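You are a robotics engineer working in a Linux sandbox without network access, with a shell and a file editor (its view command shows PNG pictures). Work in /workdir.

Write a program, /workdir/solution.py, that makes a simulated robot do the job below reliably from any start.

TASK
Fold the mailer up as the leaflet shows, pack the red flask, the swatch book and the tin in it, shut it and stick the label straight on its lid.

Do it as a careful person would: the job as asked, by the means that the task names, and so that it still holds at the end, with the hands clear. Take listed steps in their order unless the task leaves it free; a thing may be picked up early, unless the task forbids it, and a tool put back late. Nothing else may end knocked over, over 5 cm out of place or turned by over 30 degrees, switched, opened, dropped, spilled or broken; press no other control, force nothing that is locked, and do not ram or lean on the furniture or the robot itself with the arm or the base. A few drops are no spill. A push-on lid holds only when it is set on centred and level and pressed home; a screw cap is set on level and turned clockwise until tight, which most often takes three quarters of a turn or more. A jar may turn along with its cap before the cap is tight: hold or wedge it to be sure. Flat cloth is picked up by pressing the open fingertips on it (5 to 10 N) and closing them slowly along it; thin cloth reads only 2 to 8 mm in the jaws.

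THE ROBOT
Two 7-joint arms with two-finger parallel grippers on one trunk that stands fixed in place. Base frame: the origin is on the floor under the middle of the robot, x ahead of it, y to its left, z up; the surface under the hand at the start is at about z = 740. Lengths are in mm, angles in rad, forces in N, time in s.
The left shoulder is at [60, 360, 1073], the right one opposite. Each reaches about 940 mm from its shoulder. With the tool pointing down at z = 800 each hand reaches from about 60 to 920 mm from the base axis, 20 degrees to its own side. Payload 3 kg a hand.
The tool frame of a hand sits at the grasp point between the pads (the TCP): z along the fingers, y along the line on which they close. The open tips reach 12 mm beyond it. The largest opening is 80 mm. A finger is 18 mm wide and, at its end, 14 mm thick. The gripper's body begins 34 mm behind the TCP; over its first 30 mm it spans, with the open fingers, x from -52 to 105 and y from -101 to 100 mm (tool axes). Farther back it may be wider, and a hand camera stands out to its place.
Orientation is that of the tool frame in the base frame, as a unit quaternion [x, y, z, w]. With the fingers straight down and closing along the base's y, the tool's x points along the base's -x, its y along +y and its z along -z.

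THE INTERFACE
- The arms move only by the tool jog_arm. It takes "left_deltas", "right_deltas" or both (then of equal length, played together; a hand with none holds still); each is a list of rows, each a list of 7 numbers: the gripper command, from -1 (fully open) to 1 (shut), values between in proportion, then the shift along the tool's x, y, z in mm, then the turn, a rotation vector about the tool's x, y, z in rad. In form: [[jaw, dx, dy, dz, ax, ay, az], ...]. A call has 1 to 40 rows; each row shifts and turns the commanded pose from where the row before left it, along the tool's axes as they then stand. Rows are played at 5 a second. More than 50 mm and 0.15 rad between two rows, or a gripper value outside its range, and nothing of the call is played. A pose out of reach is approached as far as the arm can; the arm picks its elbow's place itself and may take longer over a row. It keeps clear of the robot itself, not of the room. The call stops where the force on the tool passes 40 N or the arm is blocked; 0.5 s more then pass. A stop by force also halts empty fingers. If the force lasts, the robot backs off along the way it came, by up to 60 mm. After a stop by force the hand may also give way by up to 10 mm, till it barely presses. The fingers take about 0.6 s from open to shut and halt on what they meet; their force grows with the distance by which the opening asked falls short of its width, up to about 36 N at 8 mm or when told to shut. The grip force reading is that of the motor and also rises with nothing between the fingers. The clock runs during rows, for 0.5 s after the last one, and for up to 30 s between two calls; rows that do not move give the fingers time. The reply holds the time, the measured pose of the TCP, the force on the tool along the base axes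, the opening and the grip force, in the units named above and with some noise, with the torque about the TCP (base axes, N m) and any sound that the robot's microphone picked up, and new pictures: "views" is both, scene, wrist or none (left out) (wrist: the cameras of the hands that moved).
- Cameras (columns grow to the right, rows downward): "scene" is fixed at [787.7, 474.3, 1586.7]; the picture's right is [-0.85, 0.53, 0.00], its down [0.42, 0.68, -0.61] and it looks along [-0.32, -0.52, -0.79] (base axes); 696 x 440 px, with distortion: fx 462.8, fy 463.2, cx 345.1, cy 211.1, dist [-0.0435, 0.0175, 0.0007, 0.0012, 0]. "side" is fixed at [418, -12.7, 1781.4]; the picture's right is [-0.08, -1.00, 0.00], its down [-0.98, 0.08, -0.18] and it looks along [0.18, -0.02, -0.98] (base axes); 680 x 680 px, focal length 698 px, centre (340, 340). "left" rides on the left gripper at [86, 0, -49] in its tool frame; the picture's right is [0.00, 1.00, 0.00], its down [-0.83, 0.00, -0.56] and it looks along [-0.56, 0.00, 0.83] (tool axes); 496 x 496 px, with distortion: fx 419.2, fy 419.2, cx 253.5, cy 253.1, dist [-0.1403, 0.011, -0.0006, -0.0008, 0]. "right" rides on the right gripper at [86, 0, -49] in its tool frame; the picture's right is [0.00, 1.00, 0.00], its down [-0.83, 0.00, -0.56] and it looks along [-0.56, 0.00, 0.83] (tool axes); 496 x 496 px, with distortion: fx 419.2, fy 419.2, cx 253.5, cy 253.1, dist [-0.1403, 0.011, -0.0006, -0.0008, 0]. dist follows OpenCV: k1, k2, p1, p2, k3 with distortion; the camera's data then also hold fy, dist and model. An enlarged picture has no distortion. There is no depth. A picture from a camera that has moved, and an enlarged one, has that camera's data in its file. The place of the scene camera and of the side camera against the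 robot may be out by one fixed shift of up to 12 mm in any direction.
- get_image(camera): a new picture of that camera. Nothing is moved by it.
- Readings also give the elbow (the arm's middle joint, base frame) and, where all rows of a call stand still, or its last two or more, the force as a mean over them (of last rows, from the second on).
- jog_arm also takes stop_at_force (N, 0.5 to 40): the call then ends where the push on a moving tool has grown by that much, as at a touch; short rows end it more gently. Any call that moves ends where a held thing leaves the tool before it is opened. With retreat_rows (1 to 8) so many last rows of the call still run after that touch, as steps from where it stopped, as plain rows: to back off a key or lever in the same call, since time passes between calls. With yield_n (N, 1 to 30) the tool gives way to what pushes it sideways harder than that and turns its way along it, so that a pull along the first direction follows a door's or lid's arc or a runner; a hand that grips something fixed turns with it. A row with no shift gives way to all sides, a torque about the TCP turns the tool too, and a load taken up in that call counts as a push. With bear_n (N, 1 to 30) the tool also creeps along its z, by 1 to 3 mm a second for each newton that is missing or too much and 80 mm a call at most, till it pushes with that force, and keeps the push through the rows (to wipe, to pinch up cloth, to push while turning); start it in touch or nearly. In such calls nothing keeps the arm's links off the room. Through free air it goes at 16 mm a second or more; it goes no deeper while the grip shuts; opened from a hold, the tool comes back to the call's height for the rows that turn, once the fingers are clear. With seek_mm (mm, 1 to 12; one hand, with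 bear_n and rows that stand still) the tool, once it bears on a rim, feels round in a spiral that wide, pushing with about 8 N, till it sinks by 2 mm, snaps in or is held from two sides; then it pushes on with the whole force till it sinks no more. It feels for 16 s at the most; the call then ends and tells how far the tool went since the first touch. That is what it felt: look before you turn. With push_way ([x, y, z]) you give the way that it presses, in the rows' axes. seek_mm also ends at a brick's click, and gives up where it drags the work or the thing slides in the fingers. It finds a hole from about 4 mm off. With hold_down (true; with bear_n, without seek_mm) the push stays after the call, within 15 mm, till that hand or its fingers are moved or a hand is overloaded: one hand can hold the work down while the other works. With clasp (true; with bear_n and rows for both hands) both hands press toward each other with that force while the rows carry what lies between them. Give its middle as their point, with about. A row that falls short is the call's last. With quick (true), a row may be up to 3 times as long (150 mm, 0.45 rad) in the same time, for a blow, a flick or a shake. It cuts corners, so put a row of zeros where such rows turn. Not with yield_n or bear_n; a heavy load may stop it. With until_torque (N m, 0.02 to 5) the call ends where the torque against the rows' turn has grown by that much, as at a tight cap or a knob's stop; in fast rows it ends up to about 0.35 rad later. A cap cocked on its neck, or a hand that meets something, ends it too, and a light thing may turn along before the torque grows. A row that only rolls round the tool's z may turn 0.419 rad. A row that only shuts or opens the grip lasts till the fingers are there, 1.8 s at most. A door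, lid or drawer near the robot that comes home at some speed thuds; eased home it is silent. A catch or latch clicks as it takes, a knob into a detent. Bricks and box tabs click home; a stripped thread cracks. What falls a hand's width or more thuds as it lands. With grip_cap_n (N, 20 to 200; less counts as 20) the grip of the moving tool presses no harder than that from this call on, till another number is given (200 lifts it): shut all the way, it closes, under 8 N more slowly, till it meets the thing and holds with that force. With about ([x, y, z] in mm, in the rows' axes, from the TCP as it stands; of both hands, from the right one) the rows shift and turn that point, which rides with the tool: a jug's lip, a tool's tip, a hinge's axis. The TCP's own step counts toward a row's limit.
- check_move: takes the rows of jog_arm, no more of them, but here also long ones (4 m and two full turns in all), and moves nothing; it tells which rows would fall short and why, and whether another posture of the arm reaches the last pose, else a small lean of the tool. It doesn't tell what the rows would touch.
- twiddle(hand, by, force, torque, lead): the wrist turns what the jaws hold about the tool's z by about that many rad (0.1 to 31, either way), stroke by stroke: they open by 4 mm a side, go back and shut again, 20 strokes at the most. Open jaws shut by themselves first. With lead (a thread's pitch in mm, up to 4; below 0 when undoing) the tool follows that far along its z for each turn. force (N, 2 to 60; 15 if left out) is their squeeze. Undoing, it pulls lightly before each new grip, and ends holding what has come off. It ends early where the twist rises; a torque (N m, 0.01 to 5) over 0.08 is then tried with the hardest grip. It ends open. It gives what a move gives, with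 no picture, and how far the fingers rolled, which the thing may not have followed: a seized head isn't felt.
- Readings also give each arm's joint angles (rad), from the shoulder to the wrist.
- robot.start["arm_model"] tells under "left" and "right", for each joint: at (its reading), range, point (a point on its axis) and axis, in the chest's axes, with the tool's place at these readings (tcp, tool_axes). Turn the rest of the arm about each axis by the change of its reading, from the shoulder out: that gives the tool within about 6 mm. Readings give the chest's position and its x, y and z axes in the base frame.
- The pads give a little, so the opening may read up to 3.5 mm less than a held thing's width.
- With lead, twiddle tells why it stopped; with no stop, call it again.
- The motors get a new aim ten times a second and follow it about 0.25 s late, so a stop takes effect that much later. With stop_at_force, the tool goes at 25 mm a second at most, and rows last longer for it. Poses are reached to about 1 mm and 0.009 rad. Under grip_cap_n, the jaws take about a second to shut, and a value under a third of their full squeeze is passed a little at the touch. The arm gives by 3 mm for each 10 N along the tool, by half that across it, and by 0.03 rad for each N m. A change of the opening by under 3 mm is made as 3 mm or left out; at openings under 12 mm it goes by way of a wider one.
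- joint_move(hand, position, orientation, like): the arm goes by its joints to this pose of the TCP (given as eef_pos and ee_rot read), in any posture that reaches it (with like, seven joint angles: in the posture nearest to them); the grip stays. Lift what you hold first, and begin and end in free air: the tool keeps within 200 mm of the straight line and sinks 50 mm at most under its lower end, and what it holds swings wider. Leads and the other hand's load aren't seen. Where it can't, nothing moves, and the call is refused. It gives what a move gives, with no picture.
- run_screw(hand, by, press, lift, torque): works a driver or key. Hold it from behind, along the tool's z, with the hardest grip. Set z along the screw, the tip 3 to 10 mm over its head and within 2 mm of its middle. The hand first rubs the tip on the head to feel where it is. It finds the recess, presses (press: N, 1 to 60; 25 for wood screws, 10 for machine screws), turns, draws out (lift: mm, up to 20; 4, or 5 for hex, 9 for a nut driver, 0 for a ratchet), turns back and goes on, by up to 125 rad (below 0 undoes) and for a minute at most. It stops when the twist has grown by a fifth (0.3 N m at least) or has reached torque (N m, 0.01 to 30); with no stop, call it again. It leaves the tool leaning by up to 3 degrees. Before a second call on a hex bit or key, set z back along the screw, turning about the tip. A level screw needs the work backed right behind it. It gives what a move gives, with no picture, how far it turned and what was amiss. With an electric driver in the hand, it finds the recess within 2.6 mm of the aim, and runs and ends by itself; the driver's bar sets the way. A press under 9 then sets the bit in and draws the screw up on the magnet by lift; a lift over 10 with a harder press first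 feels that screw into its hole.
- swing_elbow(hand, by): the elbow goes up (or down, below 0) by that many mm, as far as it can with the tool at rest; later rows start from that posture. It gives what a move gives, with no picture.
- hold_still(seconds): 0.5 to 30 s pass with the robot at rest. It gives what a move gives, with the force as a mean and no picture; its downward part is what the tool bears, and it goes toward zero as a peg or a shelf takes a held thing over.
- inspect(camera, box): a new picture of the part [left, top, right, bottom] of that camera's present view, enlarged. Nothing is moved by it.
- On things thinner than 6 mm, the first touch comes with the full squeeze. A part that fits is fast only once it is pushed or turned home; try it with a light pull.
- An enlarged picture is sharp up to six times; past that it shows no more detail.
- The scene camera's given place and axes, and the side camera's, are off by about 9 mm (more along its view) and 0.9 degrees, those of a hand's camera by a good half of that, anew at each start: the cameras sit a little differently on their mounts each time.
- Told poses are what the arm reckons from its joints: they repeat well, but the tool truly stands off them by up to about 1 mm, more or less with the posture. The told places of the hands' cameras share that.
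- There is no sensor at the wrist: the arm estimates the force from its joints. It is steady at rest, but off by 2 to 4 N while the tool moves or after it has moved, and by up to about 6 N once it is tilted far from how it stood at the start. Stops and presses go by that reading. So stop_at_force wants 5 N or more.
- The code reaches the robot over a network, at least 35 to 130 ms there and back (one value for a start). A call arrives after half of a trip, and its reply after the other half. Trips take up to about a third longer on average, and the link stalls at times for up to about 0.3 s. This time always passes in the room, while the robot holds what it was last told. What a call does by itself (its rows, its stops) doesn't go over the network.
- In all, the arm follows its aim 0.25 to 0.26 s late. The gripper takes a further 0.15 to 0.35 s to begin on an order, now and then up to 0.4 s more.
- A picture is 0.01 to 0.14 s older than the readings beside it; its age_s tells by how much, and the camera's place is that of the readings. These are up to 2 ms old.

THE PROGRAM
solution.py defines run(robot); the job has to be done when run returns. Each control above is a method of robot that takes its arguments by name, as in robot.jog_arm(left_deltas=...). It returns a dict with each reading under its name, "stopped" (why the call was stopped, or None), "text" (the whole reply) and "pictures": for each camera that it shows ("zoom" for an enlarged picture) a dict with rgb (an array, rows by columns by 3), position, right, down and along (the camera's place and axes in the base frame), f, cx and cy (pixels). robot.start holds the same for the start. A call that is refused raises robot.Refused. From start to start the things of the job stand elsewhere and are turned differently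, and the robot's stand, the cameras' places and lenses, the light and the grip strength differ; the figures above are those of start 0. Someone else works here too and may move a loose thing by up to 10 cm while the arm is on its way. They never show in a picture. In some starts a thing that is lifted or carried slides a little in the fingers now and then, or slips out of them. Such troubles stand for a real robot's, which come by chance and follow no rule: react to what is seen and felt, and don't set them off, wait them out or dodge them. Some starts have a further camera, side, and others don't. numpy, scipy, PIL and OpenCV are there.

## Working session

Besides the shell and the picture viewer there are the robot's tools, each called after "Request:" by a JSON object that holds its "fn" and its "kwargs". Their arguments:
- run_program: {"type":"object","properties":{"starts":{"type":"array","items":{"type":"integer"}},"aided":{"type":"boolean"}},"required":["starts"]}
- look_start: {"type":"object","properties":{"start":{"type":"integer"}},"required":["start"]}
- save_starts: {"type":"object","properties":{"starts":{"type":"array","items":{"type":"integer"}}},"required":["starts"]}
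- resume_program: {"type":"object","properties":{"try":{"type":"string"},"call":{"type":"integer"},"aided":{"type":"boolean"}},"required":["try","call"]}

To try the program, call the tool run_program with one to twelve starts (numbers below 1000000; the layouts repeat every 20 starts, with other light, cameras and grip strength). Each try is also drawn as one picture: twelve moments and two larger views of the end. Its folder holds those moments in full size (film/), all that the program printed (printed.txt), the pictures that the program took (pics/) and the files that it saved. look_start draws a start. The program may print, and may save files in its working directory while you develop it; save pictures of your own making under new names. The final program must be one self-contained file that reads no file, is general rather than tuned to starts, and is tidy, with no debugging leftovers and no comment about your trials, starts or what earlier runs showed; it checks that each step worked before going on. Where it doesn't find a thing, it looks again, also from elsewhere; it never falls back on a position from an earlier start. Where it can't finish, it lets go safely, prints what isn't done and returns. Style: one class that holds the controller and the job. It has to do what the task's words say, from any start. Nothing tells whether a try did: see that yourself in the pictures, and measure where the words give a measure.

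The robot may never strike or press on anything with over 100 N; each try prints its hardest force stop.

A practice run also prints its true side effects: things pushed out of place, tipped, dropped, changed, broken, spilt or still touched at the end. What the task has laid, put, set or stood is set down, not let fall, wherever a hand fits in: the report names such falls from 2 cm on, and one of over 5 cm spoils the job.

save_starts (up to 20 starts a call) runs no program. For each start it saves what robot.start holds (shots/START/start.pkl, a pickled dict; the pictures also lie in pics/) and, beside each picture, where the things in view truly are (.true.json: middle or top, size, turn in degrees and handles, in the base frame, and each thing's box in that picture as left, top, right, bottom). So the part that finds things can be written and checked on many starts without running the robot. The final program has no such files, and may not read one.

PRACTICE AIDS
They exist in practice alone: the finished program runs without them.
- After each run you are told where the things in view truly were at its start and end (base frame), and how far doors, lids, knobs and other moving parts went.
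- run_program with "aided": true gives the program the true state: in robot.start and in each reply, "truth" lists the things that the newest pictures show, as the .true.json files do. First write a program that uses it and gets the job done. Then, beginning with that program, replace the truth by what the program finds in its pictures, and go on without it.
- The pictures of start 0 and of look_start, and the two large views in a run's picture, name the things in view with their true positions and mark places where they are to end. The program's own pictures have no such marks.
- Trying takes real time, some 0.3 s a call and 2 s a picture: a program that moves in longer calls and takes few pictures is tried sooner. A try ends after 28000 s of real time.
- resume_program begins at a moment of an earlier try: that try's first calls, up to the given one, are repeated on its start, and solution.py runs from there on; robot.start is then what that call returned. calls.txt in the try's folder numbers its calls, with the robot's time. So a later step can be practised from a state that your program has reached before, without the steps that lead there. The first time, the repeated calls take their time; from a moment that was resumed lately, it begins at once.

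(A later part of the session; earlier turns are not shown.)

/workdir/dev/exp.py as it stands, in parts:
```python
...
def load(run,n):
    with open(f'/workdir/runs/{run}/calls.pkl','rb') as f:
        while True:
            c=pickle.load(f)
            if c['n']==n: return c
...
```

```bash
cd /workdir; cat src/75_items.py src/85_close.py src/90_job.py
```

```text
    # ------------------------------------------------------------------ handling the items

    def grasps(self, name, lean):
        """Costs and poses of the ways to take an item with the tool at that lean."""
        (x, y, yaw), options = self.things[name], []
        grasp = pose((12 * (name != "tin"), 0, GRASP_HEIGHT[name]), upright(0, lean))
        for angle in range(0, 360, 30 if name == "tin" else 180):
            tool = on_table(x, y, yaw + 90 + angle) @ grasp
            spots = hand_discs(tool, 2 * ITEMS[name][0] + 14)
            cost = sum((0.5 if other in ITEMS else 3) * max(depth + 6, 0) ** 2
                       for other, depth in self.overlaps(spots).items() if other != name)
            cost += 15 * (name == "red flask" and angle > 0) + 0.05 * abs(wrap(heading(tool[:3, 0]) - 160))
            clash = self.card_clash(spots)
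            options.append((cost + 3 * clash ** 2 if clash < 6 else np.inf, tool))
        return options

    def is_hemmed_in(self, name):
        """Whether the mailer stands in the way of most grasps of an item."""
        return np.mean([np.isinf(cost) for cost, _ in self.grasps(name, 0)]) > 0.6

    def back_off(self, name):
        """Carries the mailer straight away from an item."""
        places, card = self.place + grid(range(-180, 181, 20), range(-180, 181, 20), (0,)), self.card_discs(4)
        ways = np.linspace(self.place, places, 9, axis=1)[:, 1:]
        gaps = np.linalg.norm(shifted(card[card[:, 2] > 20], places)[..., :2] - self.things[name][:2], axis=2)
        costs = (self.crowding(shifted(card, ways[:, 1:]).reshape(len(ways), -1, 4), 3000)
                 + self.overhang(places, grid((-93, 93), (-57, 57)), 15) + (130 - gaps.min(axis=1)).clip(0) ** 2
                 + np.linalg.norm(places - self.place, axis=1) + np.linalg.norm((places - WORK_PLACE)[:, :2], axis=1))
        self.take_along(ways[costs.argmin()], list(itertools.product(HANDS, (-1, 1))))
        self.let_go({})

    def card_clash(self, spots):
        """How deep these discs reach into the panels of the mailer that stand up."""
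        card = shifted(self.card_discs(1), self.place)[0]
        gaps = np.linalg.norm(spots[:, None, :2] - card[:, :2], axis=2) - spots[:, 3:] - 4
        return max(0, -np.where(card[:, 2] > spots[:, 2:3].clip(6), gaps, 0).min())

    def pick_up(self, name, ways):
        """Takes an item just off the table in the best of the ways (cost, hand, lean, poses to carry it through).

        Returns that hand and those poses, and where the item lies in the tool's frame.
        """
        width = 2 * ITEMS[name][0]
        self.park(*HANDS)
        for _ in range(4):
            options, grasps = [], {lean: self.grasps(name, lean) for _, _, lean, _ in ways}
            for cost, hand, lean, onward in ways:
                for clash, tool in grasps[lean]:
                    path = [raised(tool, 85), tool, *self.low_route(hand, raised(tool, 26), onward[0]), *onward]
                    options.append((cost + clash + 3 * len(path), [(hand, path)], (hand, lean, onward, path)))
            hand, lean, onward, path = self.choose(options, f"the {name} is out of reach")
            self.park(OTHER[hand])
            self.travel(hand, path, width + 14)
            likeness, place = self.spot(name, self.snap(hand), self.things[name], (30, 30))
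            if likeness < LIKE - 0.12:
                self.locate([name])
                self.park(*HANDS)
                continue
            moved, self.things[name] = np.linalg.norm((place - self.things[name])[:2]), place
            if moved < 8:
                break
        else:
            raise RuntimeError(f"the {name} isn't seen well")
        tool = min((tool for _, tool in self.grasps(name, lean)), key=lambda tool: apart(tool, path[1])[1])
        self.move(hand, raised(tool, 28), width + 14, mm=20)
        self.move(hand, tool, mm=8, wait=1)
        if abs(self.grip(hand, 0) - width) > 5:
            raise RuntimeError(f"the {name} isn't in the fingers")
        self.carry(hand, name, [raised(tool, 26)], 8)
        return hand, onward, np.linalg.inv(tool) @ on_table(*place)

    def carry(self, hand, name, path, mm):
        """Moves an item along a path and checks that it is still held."""
        self.move(hand, path, mm=mm, wait=1, loaded=True)
        if abs(self.state[hand + "_opening"] - 2 * ITEMS[name][0]) > 5:
            raise RuntimeError(f"the {name} slipped")

    def low_route(self, hand, start, goal):
        """A level way for a hand, with its lean kept, from a pose to above or below another."""
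        lean = pose(rotation=upright(heading(start[:3, 0])).T @ start[:3, :3])
        route = self.route(hand, start @ lean.T, goal @ lean.T)
        return [raised(tool, start[2, 3] - tool[2, 3]) @ lean for tool in route]

    def clear_route(self, hand, goal):
        """The low route to a goal, or one over the mailer where that is in the way of the hand or its item."""
        route = self.low_route(hand, self.aim[hand], goal)
        for tool, _ in self.cut(hand, route, 25, 0.2)[2:]:
            if self.card_clash(np.vstack([hand_discs(tool, 50), (*tool[:2, 3], 24, 35)])) > 10:
                return [over(self.aim[hand]), *map(over, route), route[-1]]
        return route

    def from_shoulder(self, places):
        return np.linalg.norm(places[..., :2] - self.arms["left"]["points"][0, :2], axis=-1)

    def put_aside(self, name, spots):
        """Moves an item to a free place, away from these discs and from where the mailer will be."""
        if self.is_hemmed_in(name):
            self.back_off(name)
        places = grid(np.arange(max(self.edge + 45, 300), 800, 15), np.arange(60, 560, 15), (180, 150, 120, 90))
        own = np.vstack([hand_discs(pose((0, 0, TABLE + 19), upright(0)), 70), discs([(-58, 34, -26, 26, 0)])])
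        costs = self.crowding(shifted(own, places), 3000, name)
        for zone, weight in ((spots, 3), (self.future_discs(), 0.15)):
            gaps = cKDTree(zone[zone[:, 2] < 20, :2]).query(shifted(own[own[:, 2] < 20], places)[..., :2])[0]
            costs += weight * (42 - gaps.min(axis=1)).clip(0) ** 2
        costs += 0.3 * np.linalg.norm((places - self.things[name])[:, :2], axis=1) + 0.2 * (180 - places[:, 2])
        costs += 8 * (np.abs(self.from_shoulder(places) - 540) - 160).clip(0)
        ways = []
        for (cost, (x, y, yaw)), hand, lean in itertools.product(unlike(costs, places, 5), HANDS, (0, 15, -15)):
            goal = pose((x, y, TABLE + GRASP_HEIGHT[name]), upright(yaw, lean))
            ways.append((cost + 2 * abs(lean) + 30 * (hand == "right"), hand, lean, [goal, over(goal)]))
        hand, (goal, _), held = self.pick_up(name, ways)
        self.carry(hand, name, self.clear_route(hand, goal), 25)
        self.carry(hand, name, [raised(goal, 6)], 8)
        self.move(hand, goal, mm=2, wait=1)
        self.grip(hand, 2 * ITEMS[name][0] + 14)
        self.move(hand, raised(goal, 85), mm=20)
        lies = goal @ held
        self.things[name] = vec(*lies[:2, 3], heading(lies[:3, 0]))

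    def future_discs(self):
        """Where the mailer and the hands are likely to need the table later on."""
        flaps = discs([(-211, 211, -62, 66, 0)])
        zones = [shifted(discs(BLANK), self.place)]
        if self.angles["back"] < 45:
            _, place = min((self.places_for_back(hand)[0] for hand in HANDS), key=lambda option: option[0])
            zones.append(shifted(discs(BLANK + BACK_ZONE), place))
        for zone in (discs(SIDE_ZONE, side) for side in (-1, 1)):
            zones.append(shifted(np.vstack([zone, flaps]), self.best_places(zone, WORK_PLACE, 21)[0][1]))
        return np.hstack(zones)[0]

    def lies_in_box(self, name):
        """Looks into the box for an item."""
        frame = on_table(*self.place)
        for side in (0, 25):
            self.travel("left", frame @ viewpoint((0, 0, 20), -90 - side, 8 + side / 3, 330))
            view = self.snap("left")
            likeness, place = max((self.spot(name, view, self.place, (75, 75), lift) for lift in (CARD, CARD + 18)),
                                  key=lambda match: match[0])
            x, y, _ = apply(np.linalg.inv(frame), (*place[:2], 0))
            if likeness > LIKE - 0.1 and abs(x) < 72 and abs(y) < 35:
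                return True
        return False

    def spread(self):
        """With the fingers that have laid the swatch book, pushes it and the flask apart for the tin."""
        (x, z), start = PLACE_IN_BOX["swatch book"], self.jaws["left"]
        self.work("left", [(in_box(x - (w - start) / 2, z), w) for w in np.linspace(start, 64, 8)], wait=3)
        self.work("left", in_box(x - 13, 50), mm=10)
        self.work("left", in_box(-1, 50, -8), 0, wait=3)
        self.work("left", in_box(-1, z, -8), mm=6)
        self.work("left", [(in_box(w / 8 - 1, z, -8), w) for w in np.linspace(0, 32, 8)], wait=3)

    def pack(self, name):
        """Lays an item in its place in the box; where that is taken, on top of what is there."""
        self.look(*HANDS)
        if name not in self.things:
            if self.lies_in_box(name):
                return
            self.locate([name])
        if self.from_shoulder(self.things[name]) < CRAMPED or self.is_hemmed_in(name):
            self.put_aside(name, shifted(discs([(-260, 120, -120, 150, 0)]), place := self.place)[0])
            self.set_at(place, discs(CLOSING_ZONE), {})
        frame, (x, z), top = on_table(*self.place), PLACE_IN_BOX[name], GRASP_HEIGHT[name] + 25
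        start = apply(np.linalg.inv(frame), (*self.things[name][:2], 0))
        onward = posed(frame, [in_box(min(start[0], -230), 45, start[1]), in_box(-230, 45, -50),
                               in_box(-200, 100, -50), in_box(x, 100, -50), in_box(x, 100), in_box(x, 82)])
        self.pick_up(name, [(0, "left", 0, onward)])
        del self.things[name]
        self.carry("left", name, self.clear_route("left", onward[0]) + onward[1:2], 25)
        self.carry("left", name, onward[2:], 25)
        self.carry("left", name, [frame @ in_box(x, top)], 6)
        taken = np.isfinite(self.feel("left", in_box(x, top), (0, 0, -1), np.linspace(0, top - z, 7)))
        self.grip("left", 2 * ITEMS[name][0] + 6)
        if name == "swatch book" and not taken:
            self.spread()
        self.move("left", raised(self.aim["left"], 24), mm=10)
        self.work("left", [in_box(x, 100), in_box(x, 110, -50)])
        if not self.lies_in_box(name):
            raise RuntimeError(f"the {name} isn't in the box")

    # ------------------------------------------------------------------ wings, tuck and lid

    def place_box(self):
        """Sets the box where the hands reach its lid for all that is left to do."""
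        self.let_go({})
        self.park(*HANDS)
        (rest, push), (lay, press) = shutting_paths(), label_paths(50)
        works = [("right", lay, [press]), ("right", tuck_path(1), [wing_path(-1)]),
                 ("left", tuck_path(-1), [wing_path(1)]), ("left", rest, [push])]
        self.set_at(self.place_for(discs(CLOSING_ZONE), works), discs(CLOSING_ZONE), {})

    def hold_tuck(self, hand):
        self.approach(hand, tuck_path(SIDE[hand]), 70, [wing_path(-SIDE[hand])])
        self.work(hand, tuck_grip(SIDE[hand]), mm=20)
        if not 1.5 < self.grip(hand, 0) < 5:
            raise RuntimeError("the tuck isn't in the fingers")

    def bend_wing(self, hand):
        """Sweeps a wing round and pinches it against the lid."""
        side = SIDE[hand]
        self.go(hand, wing_path(side), then=[tuck_path(1)] * (hand == "left"))
        self.work(hand, [wing_push(side, 0, gap=15, radius=70), wing_push(side, 0, gap=15)])
        self.work(hand, [wing_push(side, a) for a in np.linspace(0, 130, 21)], mm=10, wait=1)
        self.work(hand, [wing_push(side, *key) for key in np.linspace((130, 40), (161, 14.4), 8)], wait=3)
        self.dwell(8)

    def release_wing(self, hand):
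        side = SIDE[hand]
        self.work(hand, [wing_push(side, 161, 28)] + [wing_push(side, a) for a in np.linspace(140, 80, 7)]
                  + [wing_push(side, 80, gap=50), wing_push(side, 0, gap=15, radius=140, tilt=45, height=150)])
        self.angles[hand + " wing"] = 92

    def fold_right_wing(self):
        scan = {"right wing": range(0, 121, 15)}
        self.let_go(scan)
        if self.angles["right wing"] < 75:
            self.park("right")
            self.hold_tuck("left")
            self.bend_wing("right")
            self.release_wing("right")
            self.grip("left", 50)
            self.work("left", tuck_grip(-1, above=55))
            self.look("left", "right", scan=scan)
        if self.angles["right wing"] < 75:
            raise RuntimeError("the right wing isn't folded")

    def fold_left_wing_and_tuck(self):
        """The left hand folds its wing and, pinching it, holds the lid for the right to fold the tuck."""
        scan = {"left wing": range(0, 121, 15), "tuck": range(0, 100, 10)}
        self.let_go(scan)
        self.park("left")
        self.hold_tuck("right")
        self.bend_wing("left")
        self.work("right", [tuck_grip(1, a) for a in np.linspace(0, 72, 16)], wait=10)
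        self.work("right", [tuck_grip(1, a) for a in np.linspace(72, 34, 6)], wait=1)
        self.grip("right", 60)
        self.work("right", [tuck_grip(1, 34, 50), raised(tuck_push(34, 12)[0], 45), tuck_push(34, 12)])
        self.work("right", [tuck_push(a) for a in np.linspace(34, 122, 16)], mm=10, wait=2)
        self.dwell(8)
        self.work("right", [tuck_push(a) for a in np.linspace(122, 60, 7)] + [raised(tuck_push(60, 10)[0], 50)])
        self.angles["tuck"] = 70
        self.release_wing("left")
        self.look("left", "right", scan=scan)
        if self.angles["left wing"] < 75 or self.angles["tuck"] < 55:
            raise RuntimeError("the left wing or the tuck isn't folded")

    def shut(self):
        """The left hand holds the box down; the right steers the tuck in and presses the lid home."""
        scan, (resting, pushing) = {"lid": range(-20, 101, 10)}, shutting_paths()
        self.look(*HANDS, scan=scan)
        self.park("right")
        self.approach("left", resting, 60, [pushing])
        self.work("left", box_rest(91, 68))
        lid = self.angles["lid"]
        self.go("right", [raised(lid_push(lid, 99, 80, 12)[0], 70), *pushing[1:]], 80)
        self.work("left", box_rest(91, 52), mm=1.5, wait=2)
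        self.work("right", lid_push(lid, 99, 80, 12))
        self.work("right", [lid_push(a, np.interp(a, (0, 48), (99, 95)), 80) for a in np.linspace(lid, 48, 16)]
                  + [lid_push(48, 95, 56)], mm=12, wait=3)
        keys = [(50, 66), (56, 90), (60, 109), (64, 114), (71, 109)]
        for pair, count in zip(zip(keys, keys[1:]), (5, 5, 3, 5)):
            self.work("right", [lid_straddle(*key, 56) for key in ramp(pair, [count])], mm=5, wait=1)
        keys = ramp([(71, 52), (78, 62), (86, 62), (91.5, 62)], (5, 4, 5))
        self.work("right", [lid_push(*key, 56) for key in keys], mm=5, wait=2)
        self.dwell(5)
        self.move("right", raised(self.aim["right"], 60), mm=20)
        self.work("left", [box_rest(91, 70), box_rest(150, 100)], mm=15)
        self.angles.update(lid=90, tuck=90)
        self.look("left", "right", scan=scan)
        if self.angles["lid"] < 84:
            raise RuntimeError("the lid isn't shut")

    # ------------------------------------------------------------------ the label

    def peel_label(self):
        """Takes the label by the end that overhangs the feeder."""
        def at(y, z, opening=30):
            return label_grip(slant, y, z, 40, opening)

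        def on_feeder():
            likeness, seen = self.spot("label", self.snap("right"), place, (20, 20))
            return likeness > LIKE - 0.15 and np.linalg.norm((seen - place)[:2]) < 7

        self.park("left")
        for view in self.outlooks("right", (*self.things["label"][:2], TABLE + 75), 10, 280, (0, 50, -50)):
            likeness, place = self.spot("label", view, self.things["label"], (110, 110))
            if likeness > LIKE - 0.05:
                self.things["label"] = place
                break
        else:
            if self.slant is not None:
                return
            self.locate(["label"])
            raise RuntimeError("the label isn't where it was")
        frame, options, self.slant = on_table(*place) @ pose((0, -38, 75)), [], None
        for slant in (50, 35, 65):
            watching = touching((0, 38, 0), at(0, 0)[0][:3, :3], (-55, -65, 145))
            path = [(watching, 30), at(-30, 90), at(-25, -3), at(4, 13)]
            (lay, press), depth = label_paths(slant), self.overlaps(hand_discs(frame @ path[2][0], 30))["fixed"]
            works = [("right", path, (), frame), ("right", lay, [press], on_table(*self.place))]
            options.append((3 * abs(slant - 50) + 3 * max(depth + 10, 0) ** 2, works, (slant, path)))
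        slant, path = self.choose(options, "the label is out of reach")
        self.travel("right", path, frame=frame)
        if not on_feeder():
            raise RuntimeError("the label was moved")
        self.move("right", path[1:3], frame=frame, mm=25)
        self.move("right", at(0, -3), frame=frame, mm=8, wait=1)
        self.move("right", [at(0.5, 4), at(2, 9), at(4, 13)], frame=frame, mm=2, wait=1)
        self.move("right", [at(4, 13, w) for w in np.linspace(30, 0, 11)], frame=frame, wait=5)
        self.move("right", [at(9, 28, 0), at(20, 45, 0), at(25, 90, 0)], frame=frame, mm=3, wait=1)
        self.slant = slant
        self.move("right", path[0][0], frame=frame, mm=12, rad=0.08)
        if on_feeder():
            raise RuntimeError("the label didn't come off the feeder")

    def lay_label(self):
        """Lays the label on the lid, where the left hand holds it as the right lets go."""
        def at(*key):
            return label_lay(slant, *key)

        slant = self.slant
        if slant is None:
            return
        laying, pressing = label_paths(slant)
        self.look("left")
        self.park("left")
        self.go("right", laying, then=[pressing])
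        self.work("right", at(21, 62, 40), mm=20)
        keys = ((21, 52, 40), (16, 45, 42), (12, 38, 46), (10.5, 31, 52), (11, 25, 58), (12.5, 22, 60))
        self.work("right", [at(*key) for key in keys], mm=2, wait=3)
        self.go("left", pressing, 0)
        self.work("left", [label_press(-10, 20, 75), label_press(14, 20, 63)], mm=20)
        self.work("left", label_press(14, 20, 55), mm=1.5, wait=3)
        self.slant = None
        self.work("right", [at(12.5, 22, 60, w) for w in np.linspace(0, 16, 5)], wait=3)
        for y in (-2, -12):
            self.work("right", at(y, 20, 60, 16), mm=2, wait=1)
        self.work("right", [at(-40, 40, 60, 16), at(-90, 130, 60, 16)], mm=35)

    def press_label(self):
        """Presses the rest of the label down, and looks whether it lies straight on the lid."""
        if self.distance("left", on_table(*self.place) @ label_press(14, 20, 55)) > 20:
            self.look(*HANDS)
            self.park("right")
            self.go("left", label_paths(50)[1], 0)
        for y in (-3, -26):
            self.move("left", [raised(self.aim["left"], 12), on_table(*self.place) @ label_press(22, y, 66)], mm=13)
            self.work("left", label_press(22, y, 55), mm=1.9, wait=1)
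        self.work("left", [label_press(22, -26, 70), label_press(-60, 0, 190)])
        likeness, place = self.spot("label", self.snap("left"), self.place, (45, 45), -18)
        if likeness < LIKE - 0.2 or abs(wrap(2 * (place[2] - self.place[2]))) > 20:
            raise RuntimeError("the label isn't straight on the lid")

    # ------------------------------------------------------------------ the job

    def attempt(self, step, *arguments):
        """Runs a step; where it goes wrong, clears the hands and has it start over from what it sees."""
        troubled, self.troubled = self.troubled, False
        for tries_left in reversed(range(self.tries)):
            try:
                step(*arguments)
                break
            except (RuntimeError, self.robot.Refused) as trouble:
                self.report(trouble)
                self.withdraw()
                self.troubled = True
                if not tries_left:
                    raise
        self.troubled = troubled

    @staticmethod
    def report(trouble):
        print("Trouble:", trouble)

    def steps(self):
        return [("finding the things", self.survey), ("the front wall", self.fold_front),
                ("the back wall", self.fold_back), ("the left ears", self.fold_left_ears),
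                ("the right side", self.fold_side, "right"), ("the left side", self.fold_side, "left"),
                ("placing the box", self.place_box), ("the right wing", self.fold_right_wing),
                ("the left wing and the tuck", self.fold_left_wing_and_tuck),
                *(("packing the " + name, self.pack, name) for name in ITEMS),
                ("shutting the lid", self.shut), ("taking the label", self.peel_label),
                ("laying the label", self.lay_label), ("pressing the label", self.press_label)]

    def run(self):
        steps = self.steps()
        for index, (_, *step) in enumerate(steps):
            try:
                self.attempt(*step)
            except (RuntimeError, self.robot.Refused):
                self.withdraw()
                print("Not done:", ", ".join(name for name, *_ in steps[index:]))
                return
        print("The mailer is folded, packed, shut and labelled.")


def run(robot):
    MailerJob(robot).run()
```

```bash
cd /workdir; cat src/80_fold.py; cat tmp/dry.py tmp/x6.py; cat dev/dbg.py
```

```text
    # ------------------------------------------------------------------ front and back wall

    def plan_front(self):
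        """The lifting hand, the X where both hands work, the lifter's rotation, and both paths."""
        frame, options = on_table(*self.place), []
        for lean, tilt, lifter, x, side in itertools.product((0, 12, -12), (2, 7), HANDS, (28, -28), (1, -1)):
            rotation = turn("x", -tilt) @ upright(toward(side), lean)
            hold = [floor_press(x, 46, z, 90, 30) for z in (70, 17)]
            lift = [front_finger(x, rotation, y, z) for y, z in ((-140, 70), (-118, 0), (-89, 42), (-26, 27))]
            if tilt > 5 or apply(frame @ lift[1], grid((-9, 9), (-54, 54), (TIP,)))[:, 0].min() > ROBOT_FRONT:
                crowding = sum(self.crowding(hand_discs(frame @ tool, 80)) for tool in (hold[1], lift[1]))
                options.append((2 * abs(lean) + 6 * tilt + crowding / 5, [(OTHER[lifter], hold, [lift], frame)],
                                (lifter, x, rotation, hold, lift)))
        return self.choose(options, "the front wall is out of reach")

    def find_edge(self, hand, touch, way):
        """Feels for the table, and then for an edge of the card along Y in that way.

        touch is the pose that is expected to meet both; returns the shift that makes it do so.
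        """
        outside = pose((0, -8 * way, 0)) @ touch
        self.work(hand, raised(outside, 8), mm=12)
        height = 5.1 - self.feel(hand, raised(outside, 4), (0, 0, -1), range(9))
        if height < -0.7:                                # the card reaches over the table's edge
            height = 0.5
        self.work(hand, raised(outside, height + 0.5), wait=1)
        along = self.feel(hand, pose((0, -4 * way, height)) @ touch, (0, way, 0), range(12)) - 4
        if np.isinf(along):
            raise RuntimeError("the edge of the card isn't felt")
        return pose((0, way * along, height))

    def fold_front(self):
        """One hand holds the floor down; the other lifts the front wall by its edge and overbends it."""
        def at(y, z):
            return shift @ front_finger(x, rotation, y, z)

        def arc(angle, radius):
            return at(-56.5 - radius * cos(angle), radius * sin(angle))

        def hold(z):
            return floor_press(x, 46, z, 90, 30)

        scan = {"front": range(0, 100, 10)}
        self.look(*HANDS, scan=scan)
        self.make_room(shifted(discs(FRONT_ZONE), self.place))
        self.park(*HANDS)
        lifter, x, rotation, holding, lifting = self.plan_front()
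        holder, shift = OTHER[lifter], pose((0, 0, 0.5))
        self.approach(holder, holding, 80, [lifting])
        self.work(holder, hold(30), mm=20)
        self.approach(lifter, lifting, 80)
        self.work(holder, hold(23), mm=15)
        self.work(holder, hold(10.3), mm=2, wait=1)
        if self.angles["front"] < 12:
            shift = self.find_edge(lifter, front_finger(x, rotation, -111.5, 0), 1)
            self.work(lifter, [arc(a, 53.5 + a / 100) for a in np.arange(0, 53, 2.5)], wait=5)
            self.work(lifter, [arc(a, 54) for a in range(48, 24, -4)] + [arc(20, 57), arc(16, 62)], wait=1)
        self.work(lifter, [at(-117, 8), at(-108, 8)], mm=15)
        self.work(lifter, [arc(a, np.interp(a, (12, 45, 90), (51, 46, 41))) for a in range(15, 141, 5)], wait=2)
        self.dwell(8)
        self.work(lifter, [arc(a, 41) for a in range(130, 79, -10)] + [at(-100, 42), at(-140, 70)])
        self.work(holder, hold(22), mm=3)
        self.work(holder, hold(70), mm=20)
        self.park(lifter)
        self.angles["front"] = 80
        self.look(holder, lifter, scan=scan)
        if self.angles["front"] < 60:
            raise RuntimeError("the front wall isn't up")

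    def take_hold(self, hand, side, path, then):
        """Grips the front wall near its end on that side, in a posture that suits the paths to come."""
        top = -56.5 - 28 * cos(self.angles["front"])
        self.approach(hand, [wall_grip(side, top, 130, 88), *path], 50, then)
        self.work(hand, wall_grip(side, top, 36), mm=15)
        self.work(hand, [(wall_grip(side, -57.7, 36), 20)], mm=3)
        if not 1.5 < self.grip(hand, 0) < 5:
            raise RuntimeError("the front wall isn't in the fingers")
        self.holder, self.angles["front"] = hand, 88

    def let_go(self, scan):
        """Lets go of the mailer and looks at it, where it was held or there was trouble."""
        if self.holder:
            self.grip(self.holder, 40)
            self.move(self.holder, raised(self.aim[self.holder], 50), mm=15)
        if self.holder or self.troubled:
            self.holder = None
            self.look(self.last_hand, OTHER[self.last_hand], scan=scan)

    def is_at(self, place):
        return np.linalg.norm((place - self.place)[:2]) + 2 * abs(wrap(place[2] - self.place[2])) < 5

    def take_along(self, way, holds, after=(), then=()):
        """Carries the mailer along a list of places, and keeps hold of it.

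        holds lists the hands and the sides that may be gripped.  At the last place, that hand will take
        the path after, and the other hand the paths then.
        """
        def carried(side, places):
            return [on_table(*place) @ wall_grip(side, -57.7, 39) for place in [self.place, *places]]

        self.park(*HANDS)
        here, there, options = on_table(*self.place), on_table(*way[-1]), []
        then = [posed(np.linalg.inv(here) @ there, later) for later in then]
        for rank, (hand, side) in enumerate(holds):
            path = posed(np.linalg.inv(here), carried(side, way[1::3]) + posed(there, list(after)))
            options.append((10 * rank, [(hand, path, then, here)], (hand, side, path)))
        hand, side, path = self.choose(options, "the mailer can't be carried there")
        self.take_hold(hand, side, path, then)
        if not self.is_at(way[-1]):
            self.move(hand, carried(side, way), mm=15, rad=0.08, loaded=True)
            self.place = np.r_[way[-1, :2], wrap(way[-1, 2])]
            self.work(hand, wall_grip(side, -57.7, 36), mm=2, wait=1)

    def clear_way(self, goal, zone):
        """A way for the mailer to a goal, after room was made along it and in a zone there."""
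        for _ in range(3):
            start, way = self.place, self.way_to(goal)
            self.make_room(np.vstack([*shifted(self.card_discs(3), way), shifted(zone, goal)[0]]))
            if self.is_at(start):
                return way
        raise RuntimeError("there is no way for the mailer")

    def set_at(self, goal, zone, scan):
        """Leaves the mailer standing free at a goal, with room in a zone."""
        way = self.clear_way(goal, zone)
        if not self.is_at(goal):
            self.take_along(way, sorted(itertools.product(HANDS, (-1, 1)), key=lambda hold: (
                hold[1] * SIDE[hold[0]] * sin(way[len(way) // 2, 2]))))
            self.let_go(scan)
        self.park(*HANDS)

    def fold_back(self):
        """Lifts the lid by its edge, raises the back wall under it in two goes and overbends it."""
        scan = {"back": range(0, 100, 10), "lid": range(-20, 50, 10), "front": range(50, 100, 10)}
        self.let_go(scan)
        self.park(*HANDS)
        lifter, goal = self.plan_back()
        holder, side = OTHER[lifter], SIDE[lifter]
        self.set_at(goal, discs(BACK_ZONE), scan)
        holding, lifting = back_paths(side)
        self.approach(holder, holding, 80, [lifting])
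        self.work(holder, [back_hold(-15, 50), back_hold(-15, 30)], mm=12)
        self.approach(lifter, lifting, 0)
        self.work(holder, back_hold(-36, 23), mm=12)
        self.work(holder, back_hold(-36, 9.5), mm=2, wait=1)
        if self.angles["back"] + self.angles["lid"] < 10:
            shift = self.find_edge(lifter, tuck_edge(side, 0, 0, 0, 0), -1)
            keys = ramp([(0, 0, 0, 1.3), (4, 4, 1.4, 1.3), (7, 8, 3, 1.8), (7, 38, 5, 1.3), (3, 16, 2, 1.3)], (6, 3, 8, 4))
            path = [shift @ tuck_edge(side, *key) for key in keys]
            self.work(lifter, path[:17], wait=2)
            self.work(lifter, path[17:] + [raised(tuck_edge(side, 0, 0, 0, -12), 43)])
        if self.angles["back"] < 25:
            self.work(lifter, [behind_lid(290, 36, 20), lid_swing(6, 222), lid_swing(6, 214),
                               *map(lid_swing, (8, 10, 13, 16, 20, 25, *range(30, 103, 6)))], wait=2)
            self.work(lifter, [lid_swing(a, 198) for a in range(96, 40, -8)] + [behind_lid(240, 110, 20)])
        self.work(lifter, behind_lid(240, 30))
        self.work(lifter, [behind_lid(y, z) for y, z in ((190, 12), (136, 10), (115, 27), (88, 41), (68, 46))], mm=15)
        self.work(lifter, [back_push(a) for a in np.linspace(85, 155, 18)], wait=2)
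        self.dwell(12)
        self.work(lifter, [back_push(a) for a in range(140, 79, -10)] + [behind_lid(150, 46), behind_lid(220, 60)], wait=2)
        self.work(holder, back_hold(-36, 30), mm=4)
        self.work(holder, [back_hold(-15, 32), back_hold(-20, 70), back_hold(-60, 120)])
        self.angles.update(back=84, lid=-12, front=70)
        self.park(holder)
        self.look(lifter, holder, scan=scan)
        if self.angles["back"] < 72:
            raise RuntimeError("the back wall isn't up")

    # ------------------------------------------------------------------ ears and sides

    def hold_for(self, hand, zone, after, then):
        """Has the other hand hold the mailer where this one has room in a zone and reaches the paths then."""
        spots, holder = discs(zone, SIDE[hand]), OTHER[hand]
        self.park(*HANDS)
        way = self.clear_way(self.place_for(spots, [(holder, after, then)]), spots)
        self.take_along(way, [(holder, SIDE[holder])], after, then)

    def fold_ear(self, hand, end):
        side, name = SIDE[hand], "back" if end > 0 else "front"

        def push(angle, **options):
            return ear_push(side, end, self.angles[name], angle, **options)[0]

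        start = ear_start(side, end, self.angles[name])
        self.work(hand, [raised(start, 50), start], mm=30)
        self.work(hand, [push(0, gap=6)] + [push(a) for a in np.linspace(0, 140, 21)], mm=10, wait=2)
        self.dwell(8)
        self.work(hand, [push(a) for a in np.linspace(140, 65, 7)] + [push(65, gap=12), raised(push(65, gap=12), 50)])
        self.angles[f"{hand} {name} ear"] = 82

    def fold_ears(self, hand):
        """Folds in both ears on a hand's side of the mailer, which the other hand holds."""
        ears = {f"{hand} front ear": -1, f"{hand} back ear": 1}
        for _ in range(3):
            self.look(hand, scan={ear: range(0, 91, 15) for ear in ears})
            open_ears = [end for ear, end in ears.items() if self.angles[ear] < 55]
            if not open_ears:
                return
            self.go(hand, [step for end in open_ears for step in ear_path(SIDE[hand], end)], 80)
            for end in open_ears:
                self.fold_ear(hand, end)
        raise RuntimeError(f"the {hand} ears aren't in")

    def fold_left_ears(self):
        self.let_go({"left front ear": range(0, 91, 15), "left back ear": range(0, 91, 15)})
        self.hold_for("left", EAR_ZONE, tipping_path(-1)[:1], [ear_path(-1, -1) + ear_path(-1, 1)])
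        self.fold_ears("left")

    def roll_over(self, hand):
        """Tips the box onto the side flap of this hand, which breaks that flap's first crease."""
        holder, side = OTHER[hand], SIDE[hand]
        held = np.linalg.inv(on_table(*self.place)) @ self.aim[holder]
        self.park(hand)
        self.work(holder, [tipped(side, a) @ held for a in np.linspace(0, 62, 16)[1:]], wait=15, loaded=True)
        self.angles[hand + " wall"] = 24
        self.work(holder, [tipped(side, a) @ held for a in (*np.linspace(62, 4, 15), 2, 1, 0)], wait=2, loaded=True)

    def raise_side(self, hand):
        """Raises the outer wall, and bends the lining over the ears."""
        side, wall = SIDE[hand], np.clip(self.angles[hand + " wall"], 18, 55)
        self.go(hand, side_path(side))
        self.work(hand, flap_edge(side, wall - 2, -14, 15), mm=25)
        keys = ramp([(wall - 2, -14, 15), (wall, 2, 18), (wall + 15, 3, 22), (70, 3, 22)], (4, 5, 7))
        self.work(hand, [flap_edge(side, *key) for key in keys], wait=1)
        keys = ramp([(70, 3, 3, 35, 0), (90, 8, 6, 35, 20), (90, 25, 8, 35, 56), (90, 58, 8, 38, 56)], (5, 6, 6))
        self.work(hand, [flap_face(side, *key) for key in keys[:11]], mm=8, wait=2)
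        self.work(hand, [flap_face(side, *key) for key in keys[11:]], mm=8, wait=2)
        self.work(hand, flap_pinch(side, 102, 46, 56, 22), mm=3, rad=0.06, wait=1)

    def catch_side(self, hand):
        """Gathers a side that was rolled before and has sprung open."""
        side = SIDE[hand]
        x = 105 + 30 * cos(self.angles[hand + " wall"]) / sin(max(self.angles[hand + " wall"], 25))
        self.go(hand, [flap_pinch(side, x + 20, 120, 80, 22), *side_path(side)[3:]])
        self.work(hand, flap_pinch(side, x + 10, 34, 80, 22), mm=12)
        self.work(hand, flap_pinch(side, 98, 38, 80, 22), mm=4, wait=1)

    def roll_in(self, hand):
        """Rolls the lining down inside, between the closing jaws."""
        for key in ((98, 36, 48, 20), (96, 34, 42, 8), (96.5, 31, 34, -4), (97, 27, 28, -8),
                    (96.5, 24, 22, -5), (95.5, 22, 16, -1), (94.5, 21, 11, 3)):
            self.work(hand, flap_pinch(SIDE[hand], *key), mm=3, rad=0.06, wait=1)

    def latch(self, hand):
        """Keeps the tabs over their slots with a loose grip, and presses the side with the palm until they click."""
        side, opening = SIDE[hand], 9.4
        for _ in range(6):
            self.work(hand, astride(side, 31), 14, mm=3, wait=2)
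            self.work(hand, astride(side, 31), opening, wait=5)
            tight, height = self.state[hand + "_finger_force"] > 22, 24
            opening += 0.3 if tight else -0.15
            for _ in range(0 if tight else 6):
                if not self.clicked:
                    self.work(hand, astride(side, height), mm=1.5, wait=5)
                    height -= (32 - np.linalg.norm(self.state[hand + "_contact_force"])) / 3
                    height = max(height, self.measured(hand)[2, 3] - TABLE - 16)
            self.work(hand, astride(side, 31), mm=3)
            if self.clicked:
                break
        self.grip(hand, 34)

    def fold_side(self, hand):
        """Folds in the ears on a hand's side, and rolls the side over them."""
        side, (wall, top, lining) = SIDE[hand], (f"{hand} {part}" for part in ("wall", "top", "lining"))
        scan = {wall: range(0, 91, 10), top: range(0, 91, 15), lining: range(0, 121, 15)} if self.troubled else {}
        self.let_go(scan)
        self.hold_for(hand, SIDE_ZONE, tipping_path(side), [ear_path(side, -1) + ear_path(side, 1), side_path(side)])
        if self.angles[wall] < 15:
            self.fold_ears(hand)
            self.roll_over(hand)
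        self.look(hand, scan=scan or {wall: range(10, 50, 10)})
        self.clicked = False
        if self.angles[top] + self.angles[lining] < 50:
            self.raise_side(hand)
        else:
            self.catch_side(hand)
        self.angles.update({wall: 50, top: 40, lining: 70})
        self.roll_in(hand)
        self.latch(hand)
        self.work(hand, astride(side, 110), mm=25)
        if not self.clicked:
            raise RuntimeError(f"the {hand} side didn't latch")
        self.angles.update({wall: 90, top: 82, lining: 97, "back": 88, hand + " front ear": 90, hand + " back ear": 90})
import sys; sys.path.insert(0,'/workdir/dev')
from core import *
import pickle,time,traceback
np.set_printoptions(precision=0,suppress=True,linewidth=200)
class Dry(MailerJob):
    tries=1
    def __init__(s,st):
        class R:
            start=pickle.load(open(f'/workdir/shots/{st%20}/start.pkl','rb'))
            class Refused(Exception): pass
            def check_move(**k): return {'text':''}
        super().__init__(R); s.place,s.things,s.edge,s.room=pickle.load(open(f'/workdir/tmp/map{st}.pkl','rb'))
        s.cmd=dict(s.aim); s.gaps={}; s.t=0; s.width=0; s.pics=0; s.calls=0
    def where(s):
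        f=[x for x in traceback.extract_stack() if x.filename.endswith('core.py') and x.name not in('call','move','go','work','grip','dwell','snap','travel','attempt','run','approach','carry')]
        return f[-1].name if f[-1].name not in('park',) or len(f)<2 else f[-2].name+'.park'
    def put(s,h,w):
        q,ok=s.follow(h,s.cmd[h],s.posture(h)); r=s.arms[h]['ranges']
        if not ok[0] or (q[0]<r[:,0]-(np.arange(7)==3)*.3).any() or (q[0]>r[:,1]).any(): s.gaps[w+' REACH '+h]=-99
        s.state[h+'_joint angles']=q[0]
        s.state[h+'_eef_pos']=s.cmd[h][:3,3]; s.state[h+'_ee_rot']=Rotation.from_matrix(s.cmd[h][:3,:3]).as_quat()
        s.gaps[w]=min(s.gaps.get(w,999),s.arm_gap('left',s.posture('left'),s.posture('right'))[0,0])
    def call(s,c,**k):
        s.calls+=1; w=s.where()
        if c=='hold_still': s.t+=k['seconds']
        if c=='joint_move':
            h=k['hand']; s.t+=3.5; s.cmd[h]=pose(k['position'],Rotation.from_quat(k['orientation']).as_matrix()); s.state[h+'_joint angles']=k['like']; s.put(h,w)
        if c!='jog_arm': return {'stopped':None,'text':''}
        s.t+=.7; h=next(iter(k))[:-7]
        for r in k[h+'_deltas']:
            s.t+=.2; assert np.linalg.norm(r[1:4])<=50 and np.linalg.norm(r[4:])<=.15
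            s.cmd[h]=s.cmd[h]@pose(r[1:4],spin(r[4:])); s.put(h,w)
            s.state[h+'_opening']=max(40-40*r[0],s.width or 3)
        s.clicked=True
        return {'stopped':None,'text':''}
    def plan(s,hand,path,then=(),frame=np.eye(4)):
        r=super().plan(hand,path,then,frame)
        if traceback.extract_stack()[-2].line.startswith('postures, first') and r[0]>80: s.gaps['strain '+s.where()]=-min(r[0],999)
        return r
    def survey(s): s.park(*HANDS)
    def snap(s,h): s.pics+=1; return 1
    def feel(s,h,start,way,d): s.work(h,pose(4*vec(*way))@start); return 4 if len(d)!=7 else np.inf
    def back_off(s,n): s.o.append('BACKOFF '+n); w=s.width; s.width=0; super().back_off(n); s.width=w
    def look(s,*hands,scan=None):
        points = placed(CORNERS, s.place, s.angles)
        target = (points.min(axis=0) + points.max(axis=0)) / 2 * (1, 1, 0.7) + (0, 0, 0.3 * TABLE)
        src=itertools.cycle([s.outlooks(h, target, 30, 440, (65, 125, 95, 30)) for h in hands]); v=[]
        for _ in range(4*len(hands)):
            v+=itertools.islice(next(src),1)
            if len(v)>1: return
        s.gaps['NO LOOK '+str(hands)]=-99
    def approach(s,*a): s.go(*a); s.pics+=1
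    def spot(s,name,v,around,half,lift=0): return (0 if s.slant and name=='label' else 1,s.things[name]) if name in s.things and not lift else (1,s.place)
    def pick_up(s,n,o): s.width=2*ITEMS[n][0]; return super().pick_up(n,o)
    def put_aside(s,n,sp): super().put_aside(n,sp); s.width=0; s.o.append('aside '+n)
    def pack(s,n): super().pack(n); s.width=0
    def report(s,t): traceback.print_exc()
    def job(s,first=0,last=99):
        s.o=[]
        for i,(n,*f) in list(enumerate(s.steps()))[first:last+1]:
            s.gaps={}; s.attempt(*f); bad={k:round(v) for k,v in s.gaps.items() if v<20}
            s.o.append(f'{i}:{s.place}'*(i in(2,3,4,5,6))+(f' {i}{bad}' if bad else ''))
        return ' '.join(x for x in s.o if x)
if __name__=='__main__':
    for st in map(int,sys.argv[1:]):
        t=time.time(); j=Dry(st); print(st,j.job(),'| T',round(j.t),'pics',j.pics,'calls',j.calls,'cpu',round(time.time()-t),flush=True)
import sys; sys.path.insert(0,'/workdir/tmp')
from dry import *
j=Dry(int(sys.argv[1])); print(j.things,j.edge); print(j.job(0,12))
place=j.things['label']; frame=on_table(*place) @ pose((0, -38, 75))
j.park('left','right')
for slant in (20,35,50,65,80):
    at=lambda y,z,o=30: label_grip(slant,y,z,40,o)
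    watching = touching((0, 38, 0), at(0, 0)[0][:3, :3], (-55, -65, 145))
    path = [(watching, 30), at(-30, 90), at(-25, -3), at(4, 13)]
    lay,press=label_paths(slant)
    r=[j.plan('right',path,(),frame)[0], j.plan('right',path[1:],(),frame)[0],j.plan('right',lay,[press],on_table(*j.place))[0]]
    lab=j.things.pop('label'); r+=[j.plan('right',path,(),frame)[0], j.plan('right',lay,[press],on_table(*j.place))[0]]; j.things['label']=lab
    print(slant,np.array(r))
import sys,os,time,pickle,traceback; sys.path.insert(0,'/workdir/dev')
from core import *
np.set_printoptions(precision=1,suppress=True,linewidth=220)
LOG=open('log.txt','a')
def log(*a): print(*a,file=LOG,flush=True)
SHORT={'mailer front wall':'front','mailer back wall':'back','mailer lid':'lid','mailer tuck flap':'tuck'}
for h in HANDS:
    for a,b in(('lid wing','wing'),('front ear','front ear'),('back ear','back ear'),('outer wall','wall'),('wall top','top'),('inner wall','lining')): SHORT[f'mailer {h} {a}']=f'{h} {b}'
ab=lambda n:''.join(w[:2] if w in('wing','wall') else w[0] for w in n.split()) if ' ' in n else n[:2]
class Dbg(MailerJob):
    n=0; checks=0; tries=2; verbose=False; first=0; last=99
    def __init__(s,robot):
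        super().__init__(robot); s.truth=robot.start.get('truth',[]); s.known={t['name']:t for t in s.truth}; s.kept=[]; s.trace=open('trace.txt','a')
    def call(s,control,**k):
        r=super().call(control,**k); s.n+=1
        for l in r.get('text','').split('\n'):
            if any(w in l for w in('heard','out of reach')): log(f'  ~[{s.n}]',l[:220])
        if r.get('stopped'): log(f'  !![{s.n}]',r['stopped'][:200])
        if r.get('truth'): s.truth=r['truth']; s.known.update({t['name']:t for t in s.truth})
        f=[x for x in traceback.extract_stack() if x.filename.endswith('core.py') and x.name not in('call','move','move_both','work','grip','dwell','snap','travel','attempt','run','go','g','carry')]
        J={h:s.posture(h) for h in HANDS}
        print(s.line(f'{f[-1].name}:{f[-1].lineno}' if f else '',HANDS),control[:3],'gap',round(s.arm_gap('left',J['left'],J['right'])[0,0]),file=s.trace,flush=True)
        with open('calls.pkl','ab') as o: pickle.dump(dict(n=s.n,control=control,args=k,fn=f[-1].name if f else '',joints={h:J[h][0] for h in J},tools={h:s.measured(h) for h in HANDS},place=s.place.copy(),angles=dict(s.angles),mount=s.mount,tint=s.tint,opening={h:s.state[h+'_opening'] for h in HANDS},true=s.true_angles(),known={n:t for n,t in s.known.items() if n in LOOKS or n=='mailer'},pictures=r.get('pictures')),o)
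        return r
    def travel(s,hand,path,opening=None,then=(),frame=np.eye(4)):
        super().travel(hand,path,opening,then,frame)
        d=apart(s.aim[hand],s.measured(hand)); print('   travel',hand,'strain %.0f'%s.strain,'off %.1f %.3f'%d,s.posture(hand)[0],file=s.trace,flush=True)
        if s.strain>120: log(f'  strain[{s.n}] {hand} {s.strain:.0f}',traceback.extract_stack()[-3].name)
    def plan(s,hand,path,then=(),frame=np.eye(4)):
        r=super().plan(hand,path,then,frame)
        if traceback.extract_stack()[-2].line.startswith('postures, first'): s.strain=r[0]
        return r
    def true_angles(s): return {SHORT[t['name']]:t['now'] for t in s.known.values() if t['name'] in SHORT and 'now' in t}
    def line(s,tag,hands):
        L=s.state; F=on_table(*s.place); m=s.known.get('mailer')
        e=np.r_[(vec(*m['centre'][:2])-s.place[:2])@F[:2,:2],wrap(m['yaw']-s.place[2])] if m else ''
        return ' '.join(map(str,(f"[{s.n}] t={L['t']:.0f} {tag}",*[f"{h[0]}:{(np.linalg.inv(F)@s.measured(h))[:3,3].round().astype(int)} F{(np.array(L[h+'_contact_force'])@F[:3,:3]).round().astype(int)} o{L[h+'_opening']:.0f}" for h in hands if s.measured(h)[2,3]<990],'|',' '.join(f'{ab(k)}={v:.0f}' for k,v in s.true_angles().items() if abs(v)>=2),'err',e)))
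    def rep(s,tag,hands=HANDS): log(s.line(tag,hands))
    def fit(s,views,slack,reaches=(12,8,5,3,3),calibrate=False):
        q=super().fit(views,slack,reaches,calibrate); s.q=q; s.views=views
        return q
    def save(s,name,views):
        ims=[]
        for v in views:
            im=np.clip(v['rgb']*170,0,255).astype('uint8'); im[v['hidden']>0]//=2
            for q,e in zip(*s.match_edges(v,s.camera(v),s.place,s.angles,3)[2:]): cv2.circle(im,tuple(q.round().astype(int).tolist()),1,(0,255,0) if abs(e)<1.5 else (255,0,0),-1)
            ims.append(im[::-1,::-1,::-1])
        cv2.imwrite(f'v{s.n:03d}_{name}.jpg',np.hstack(ims))
    def look(s,*hands,scan=None):
        s.q=-1
        try: super().look(*hands,scan=scan)
        finally:
            T=s.true_angles(); s.rep(f"look q={s.q:.2f} "+' '.join(f'{ab(k)}{s.angles[k]-v:+.0f}' for k,v in T.items() if abs(s.angles[k]-v)>=4),[]); s.save('look',s.views)
    def spot(s,name,view,around,half,lift=0):
        l,p=super().spot(name,view,around,half,lift); t=s.known.get(name)
        if half[0]<200 or l<.7 and (view['hand']=='right')==(name=='label'): log(f'  spot[{s.n}]',name,round(float(l),2),p,t and (p-vec(*t['centre'][:2],t['yaw']))[:2])
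        return l,p
    def report(s,trouble):
        s.rep('TROUBLE '+str(trouble)[:80])
        try: cv2.imwrite(f'v{s.n:03d}_trouble.jpg',s.call('get_image',camera='scene')['pictures']['scene']['rgb'][:,:,::-1])
        except Exception as e: log(e)
    def plan_front(s):
        r=super().plan_front(); log('  front',r[:2],r[2][:,0],r[2][:,2]); return r
    def take_along(s,way,*a):
        p=s.place; super().take_along(way,*a); log('  bring',p.round(),'->',way[-1].round(),s.holder)
    def back_off(s,name): log('  BACKOFF',name); super().back_off(name)
    def latch(s,hand):
        n=s.n; super().latch(hand); log('  latch calls',s.n-n,s.clicked)
    def snap(s,hand):
        v=super().snap(hand)
        if traceback.extract_stack()[-2].name in('on_feeder','press_label','lies_in_box') or s.angles['lid']>80 and s.n>400: cv2.imwrite(f'v{s.n:03d}_snap.jpg',np.clip(v['rgb']*170,0,255).astype('uint8')[::-1,::-1,::-1])
        return v
    def find_edge(s,*a):
        g=super().find_edge(*a); log('  edge',g[1:3,3]); return g
    def plan_back(s):
        t=time.time(); r=super().plan_back(); log('  back',r,round(time.time()-t)); return r
    def put_aside(s,name,spots):
        a=s.things[name]; super().put_aside(name,spots); log('  aside',name,a,s.things[name])
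    def steps(s):
        def wrap_(i,n,f,*a):
            def g():
                if not s.troubled: pickle.dump((s.n,{k:getattr(s,k) for k in KEEP}),open(f'state{i}.pkl','wb'))
                log(f'== {i} {n} (call {s.n}, t={s.state["t"]:.0f}, {time.strftime("%H:%M")})'); f(*a)
            return g
        return [(st[0],wrap_(i,*st)) for i,st in enumerate(super().steps())][s.first:s.last+1]
KEEP=('mount','place','angles','tint','things','edge','room','jaws','last_hand','holder','aim','slant')
def go(robot,first=0,last=99,state=None,cls=None):
    b=(cls or Dbg)(robot); b.first,b.last=first,last
    if state:
        b.n,d=pickle.load(open(state,'rb')); b.__dict__.update(d)
    try: b.run()
    except Exception: log(traceback.format_exc())
    b.rep('END'); log({n:(t['centre'],t['yaw'],t['tilt']) for n,t in b.known.items() if n in LOOKS})
```

```bash
cd /workdir; (timeout 500 python tmp/x6.py 12 > tmp/o1 2>&1 &) ; timeout 500 python tmp/x6.py 6 > tmp/o2 2>&1; sleep 5; cat tmp/o1 tmp/o2; python - <<'E'
import pickle,numpy as np
np.set_printoptions(precision=0,suppress=True)
for s in range(20):
    try:
        p,t,e,r=pickle.load(open(f'/workdir/tmp/map{s}.pkl','rb')); print(s,p,'label',t['label'],'edge',e, 'd',np.hypot(t['label'][0]-60,t['label'][1]+360).round())
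    except Exception as ex: print(s,ex)
E
```

```text
{'red flask': array([370., 249.,  68.]), 'swatch book': array([538., 308., 114.]), 'tin': array([428., 346.,   0.]), 'label': array([ 320., -364.,  259.])} 250.0
2:[392.   8. -48.] 3:[536. -16. -83.] 3{'rise REACH left': -99} 4:[536.  44. -90.] 4{'rise REACH right': -99} 5:[572.  32. -90.] 6:[464. -64. -90.] aside red flask
20 [ inf  inf 153.  inf 153.]
35 [inf inf inf inf inf]
50 [ inf  inf 119.  inf 119.]
65 [ inf  inf 113.  inf 113.]
80 [191.  inf  inf 191.  49.]
0 [ 557.  -64. -123.] label [ 672. -327.  238.] edge 395.0 d 613.0
1 [402. -75. -49.] label [ 436. -346.  270.] edge 250.0 d 377.0
2 [ 415.  -63. -100.] label [ 554. -430.  266.] edge 250.0 d 499.0
3 [ 445.  -42. -106.] label [ 454. -382.  306.] edge 295.0 d 395.0
4 [ 432. -153.  -79.] label [ 510. -448.  298.] edge 300.0 d 458.0
5 [343. -26. -86.] label [ 510. -332.  283.] edge 200.0 d 451.0
6 [371.  -4. -82.] label [ 320. -364.  259.] edge 250.0 d 260.0
7 [385.   8. 150.] label [ 462. -338.  283.] edge 250.0 d 403.0
8 [ 395.  -36. -104.] label [ 422. -436.  262.] edge 250.0 d 370.0
9 [480.  54. -94.] label [ 544. -384.  306.] edge 300.0 d 485.0
10 [ 584.   23. -179.] label [ 675. -353.  288.] edge 395.0 d 615.0
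11 [ 490.  -26. -103.] label [ 508. -382.  285.] edge 400.0 d 449.0
12 [435.  69.  55.] label [ 300. -286.  304.] edge 200.0 d 251.0
13 [ 553.   94. -100.] label [ 556. -353.  247.] edge 445.0 d 497.0
14 [Errno 2] No such file or directory: '/workdir/tmp/map14.pkl'
15 [340. -39. -90.] label [ 499. -296.  267.] edge 250.0 d 444.0
16 [ 365.   -4. -105.] label [ 538. -234.  239.] edge 250.0 d 494.0
17 [ 417.   -6. -108.] label [ 554. -293.  252.] edge 250.0 d 498.0
18 [ 542.   17. -149.] label [ 452. -358.  295.] edge 350.0 d 392.0
19 [ 490.  -49. -105.] label [ 512. -344.  254.] edge 350.0 d 453.0
```

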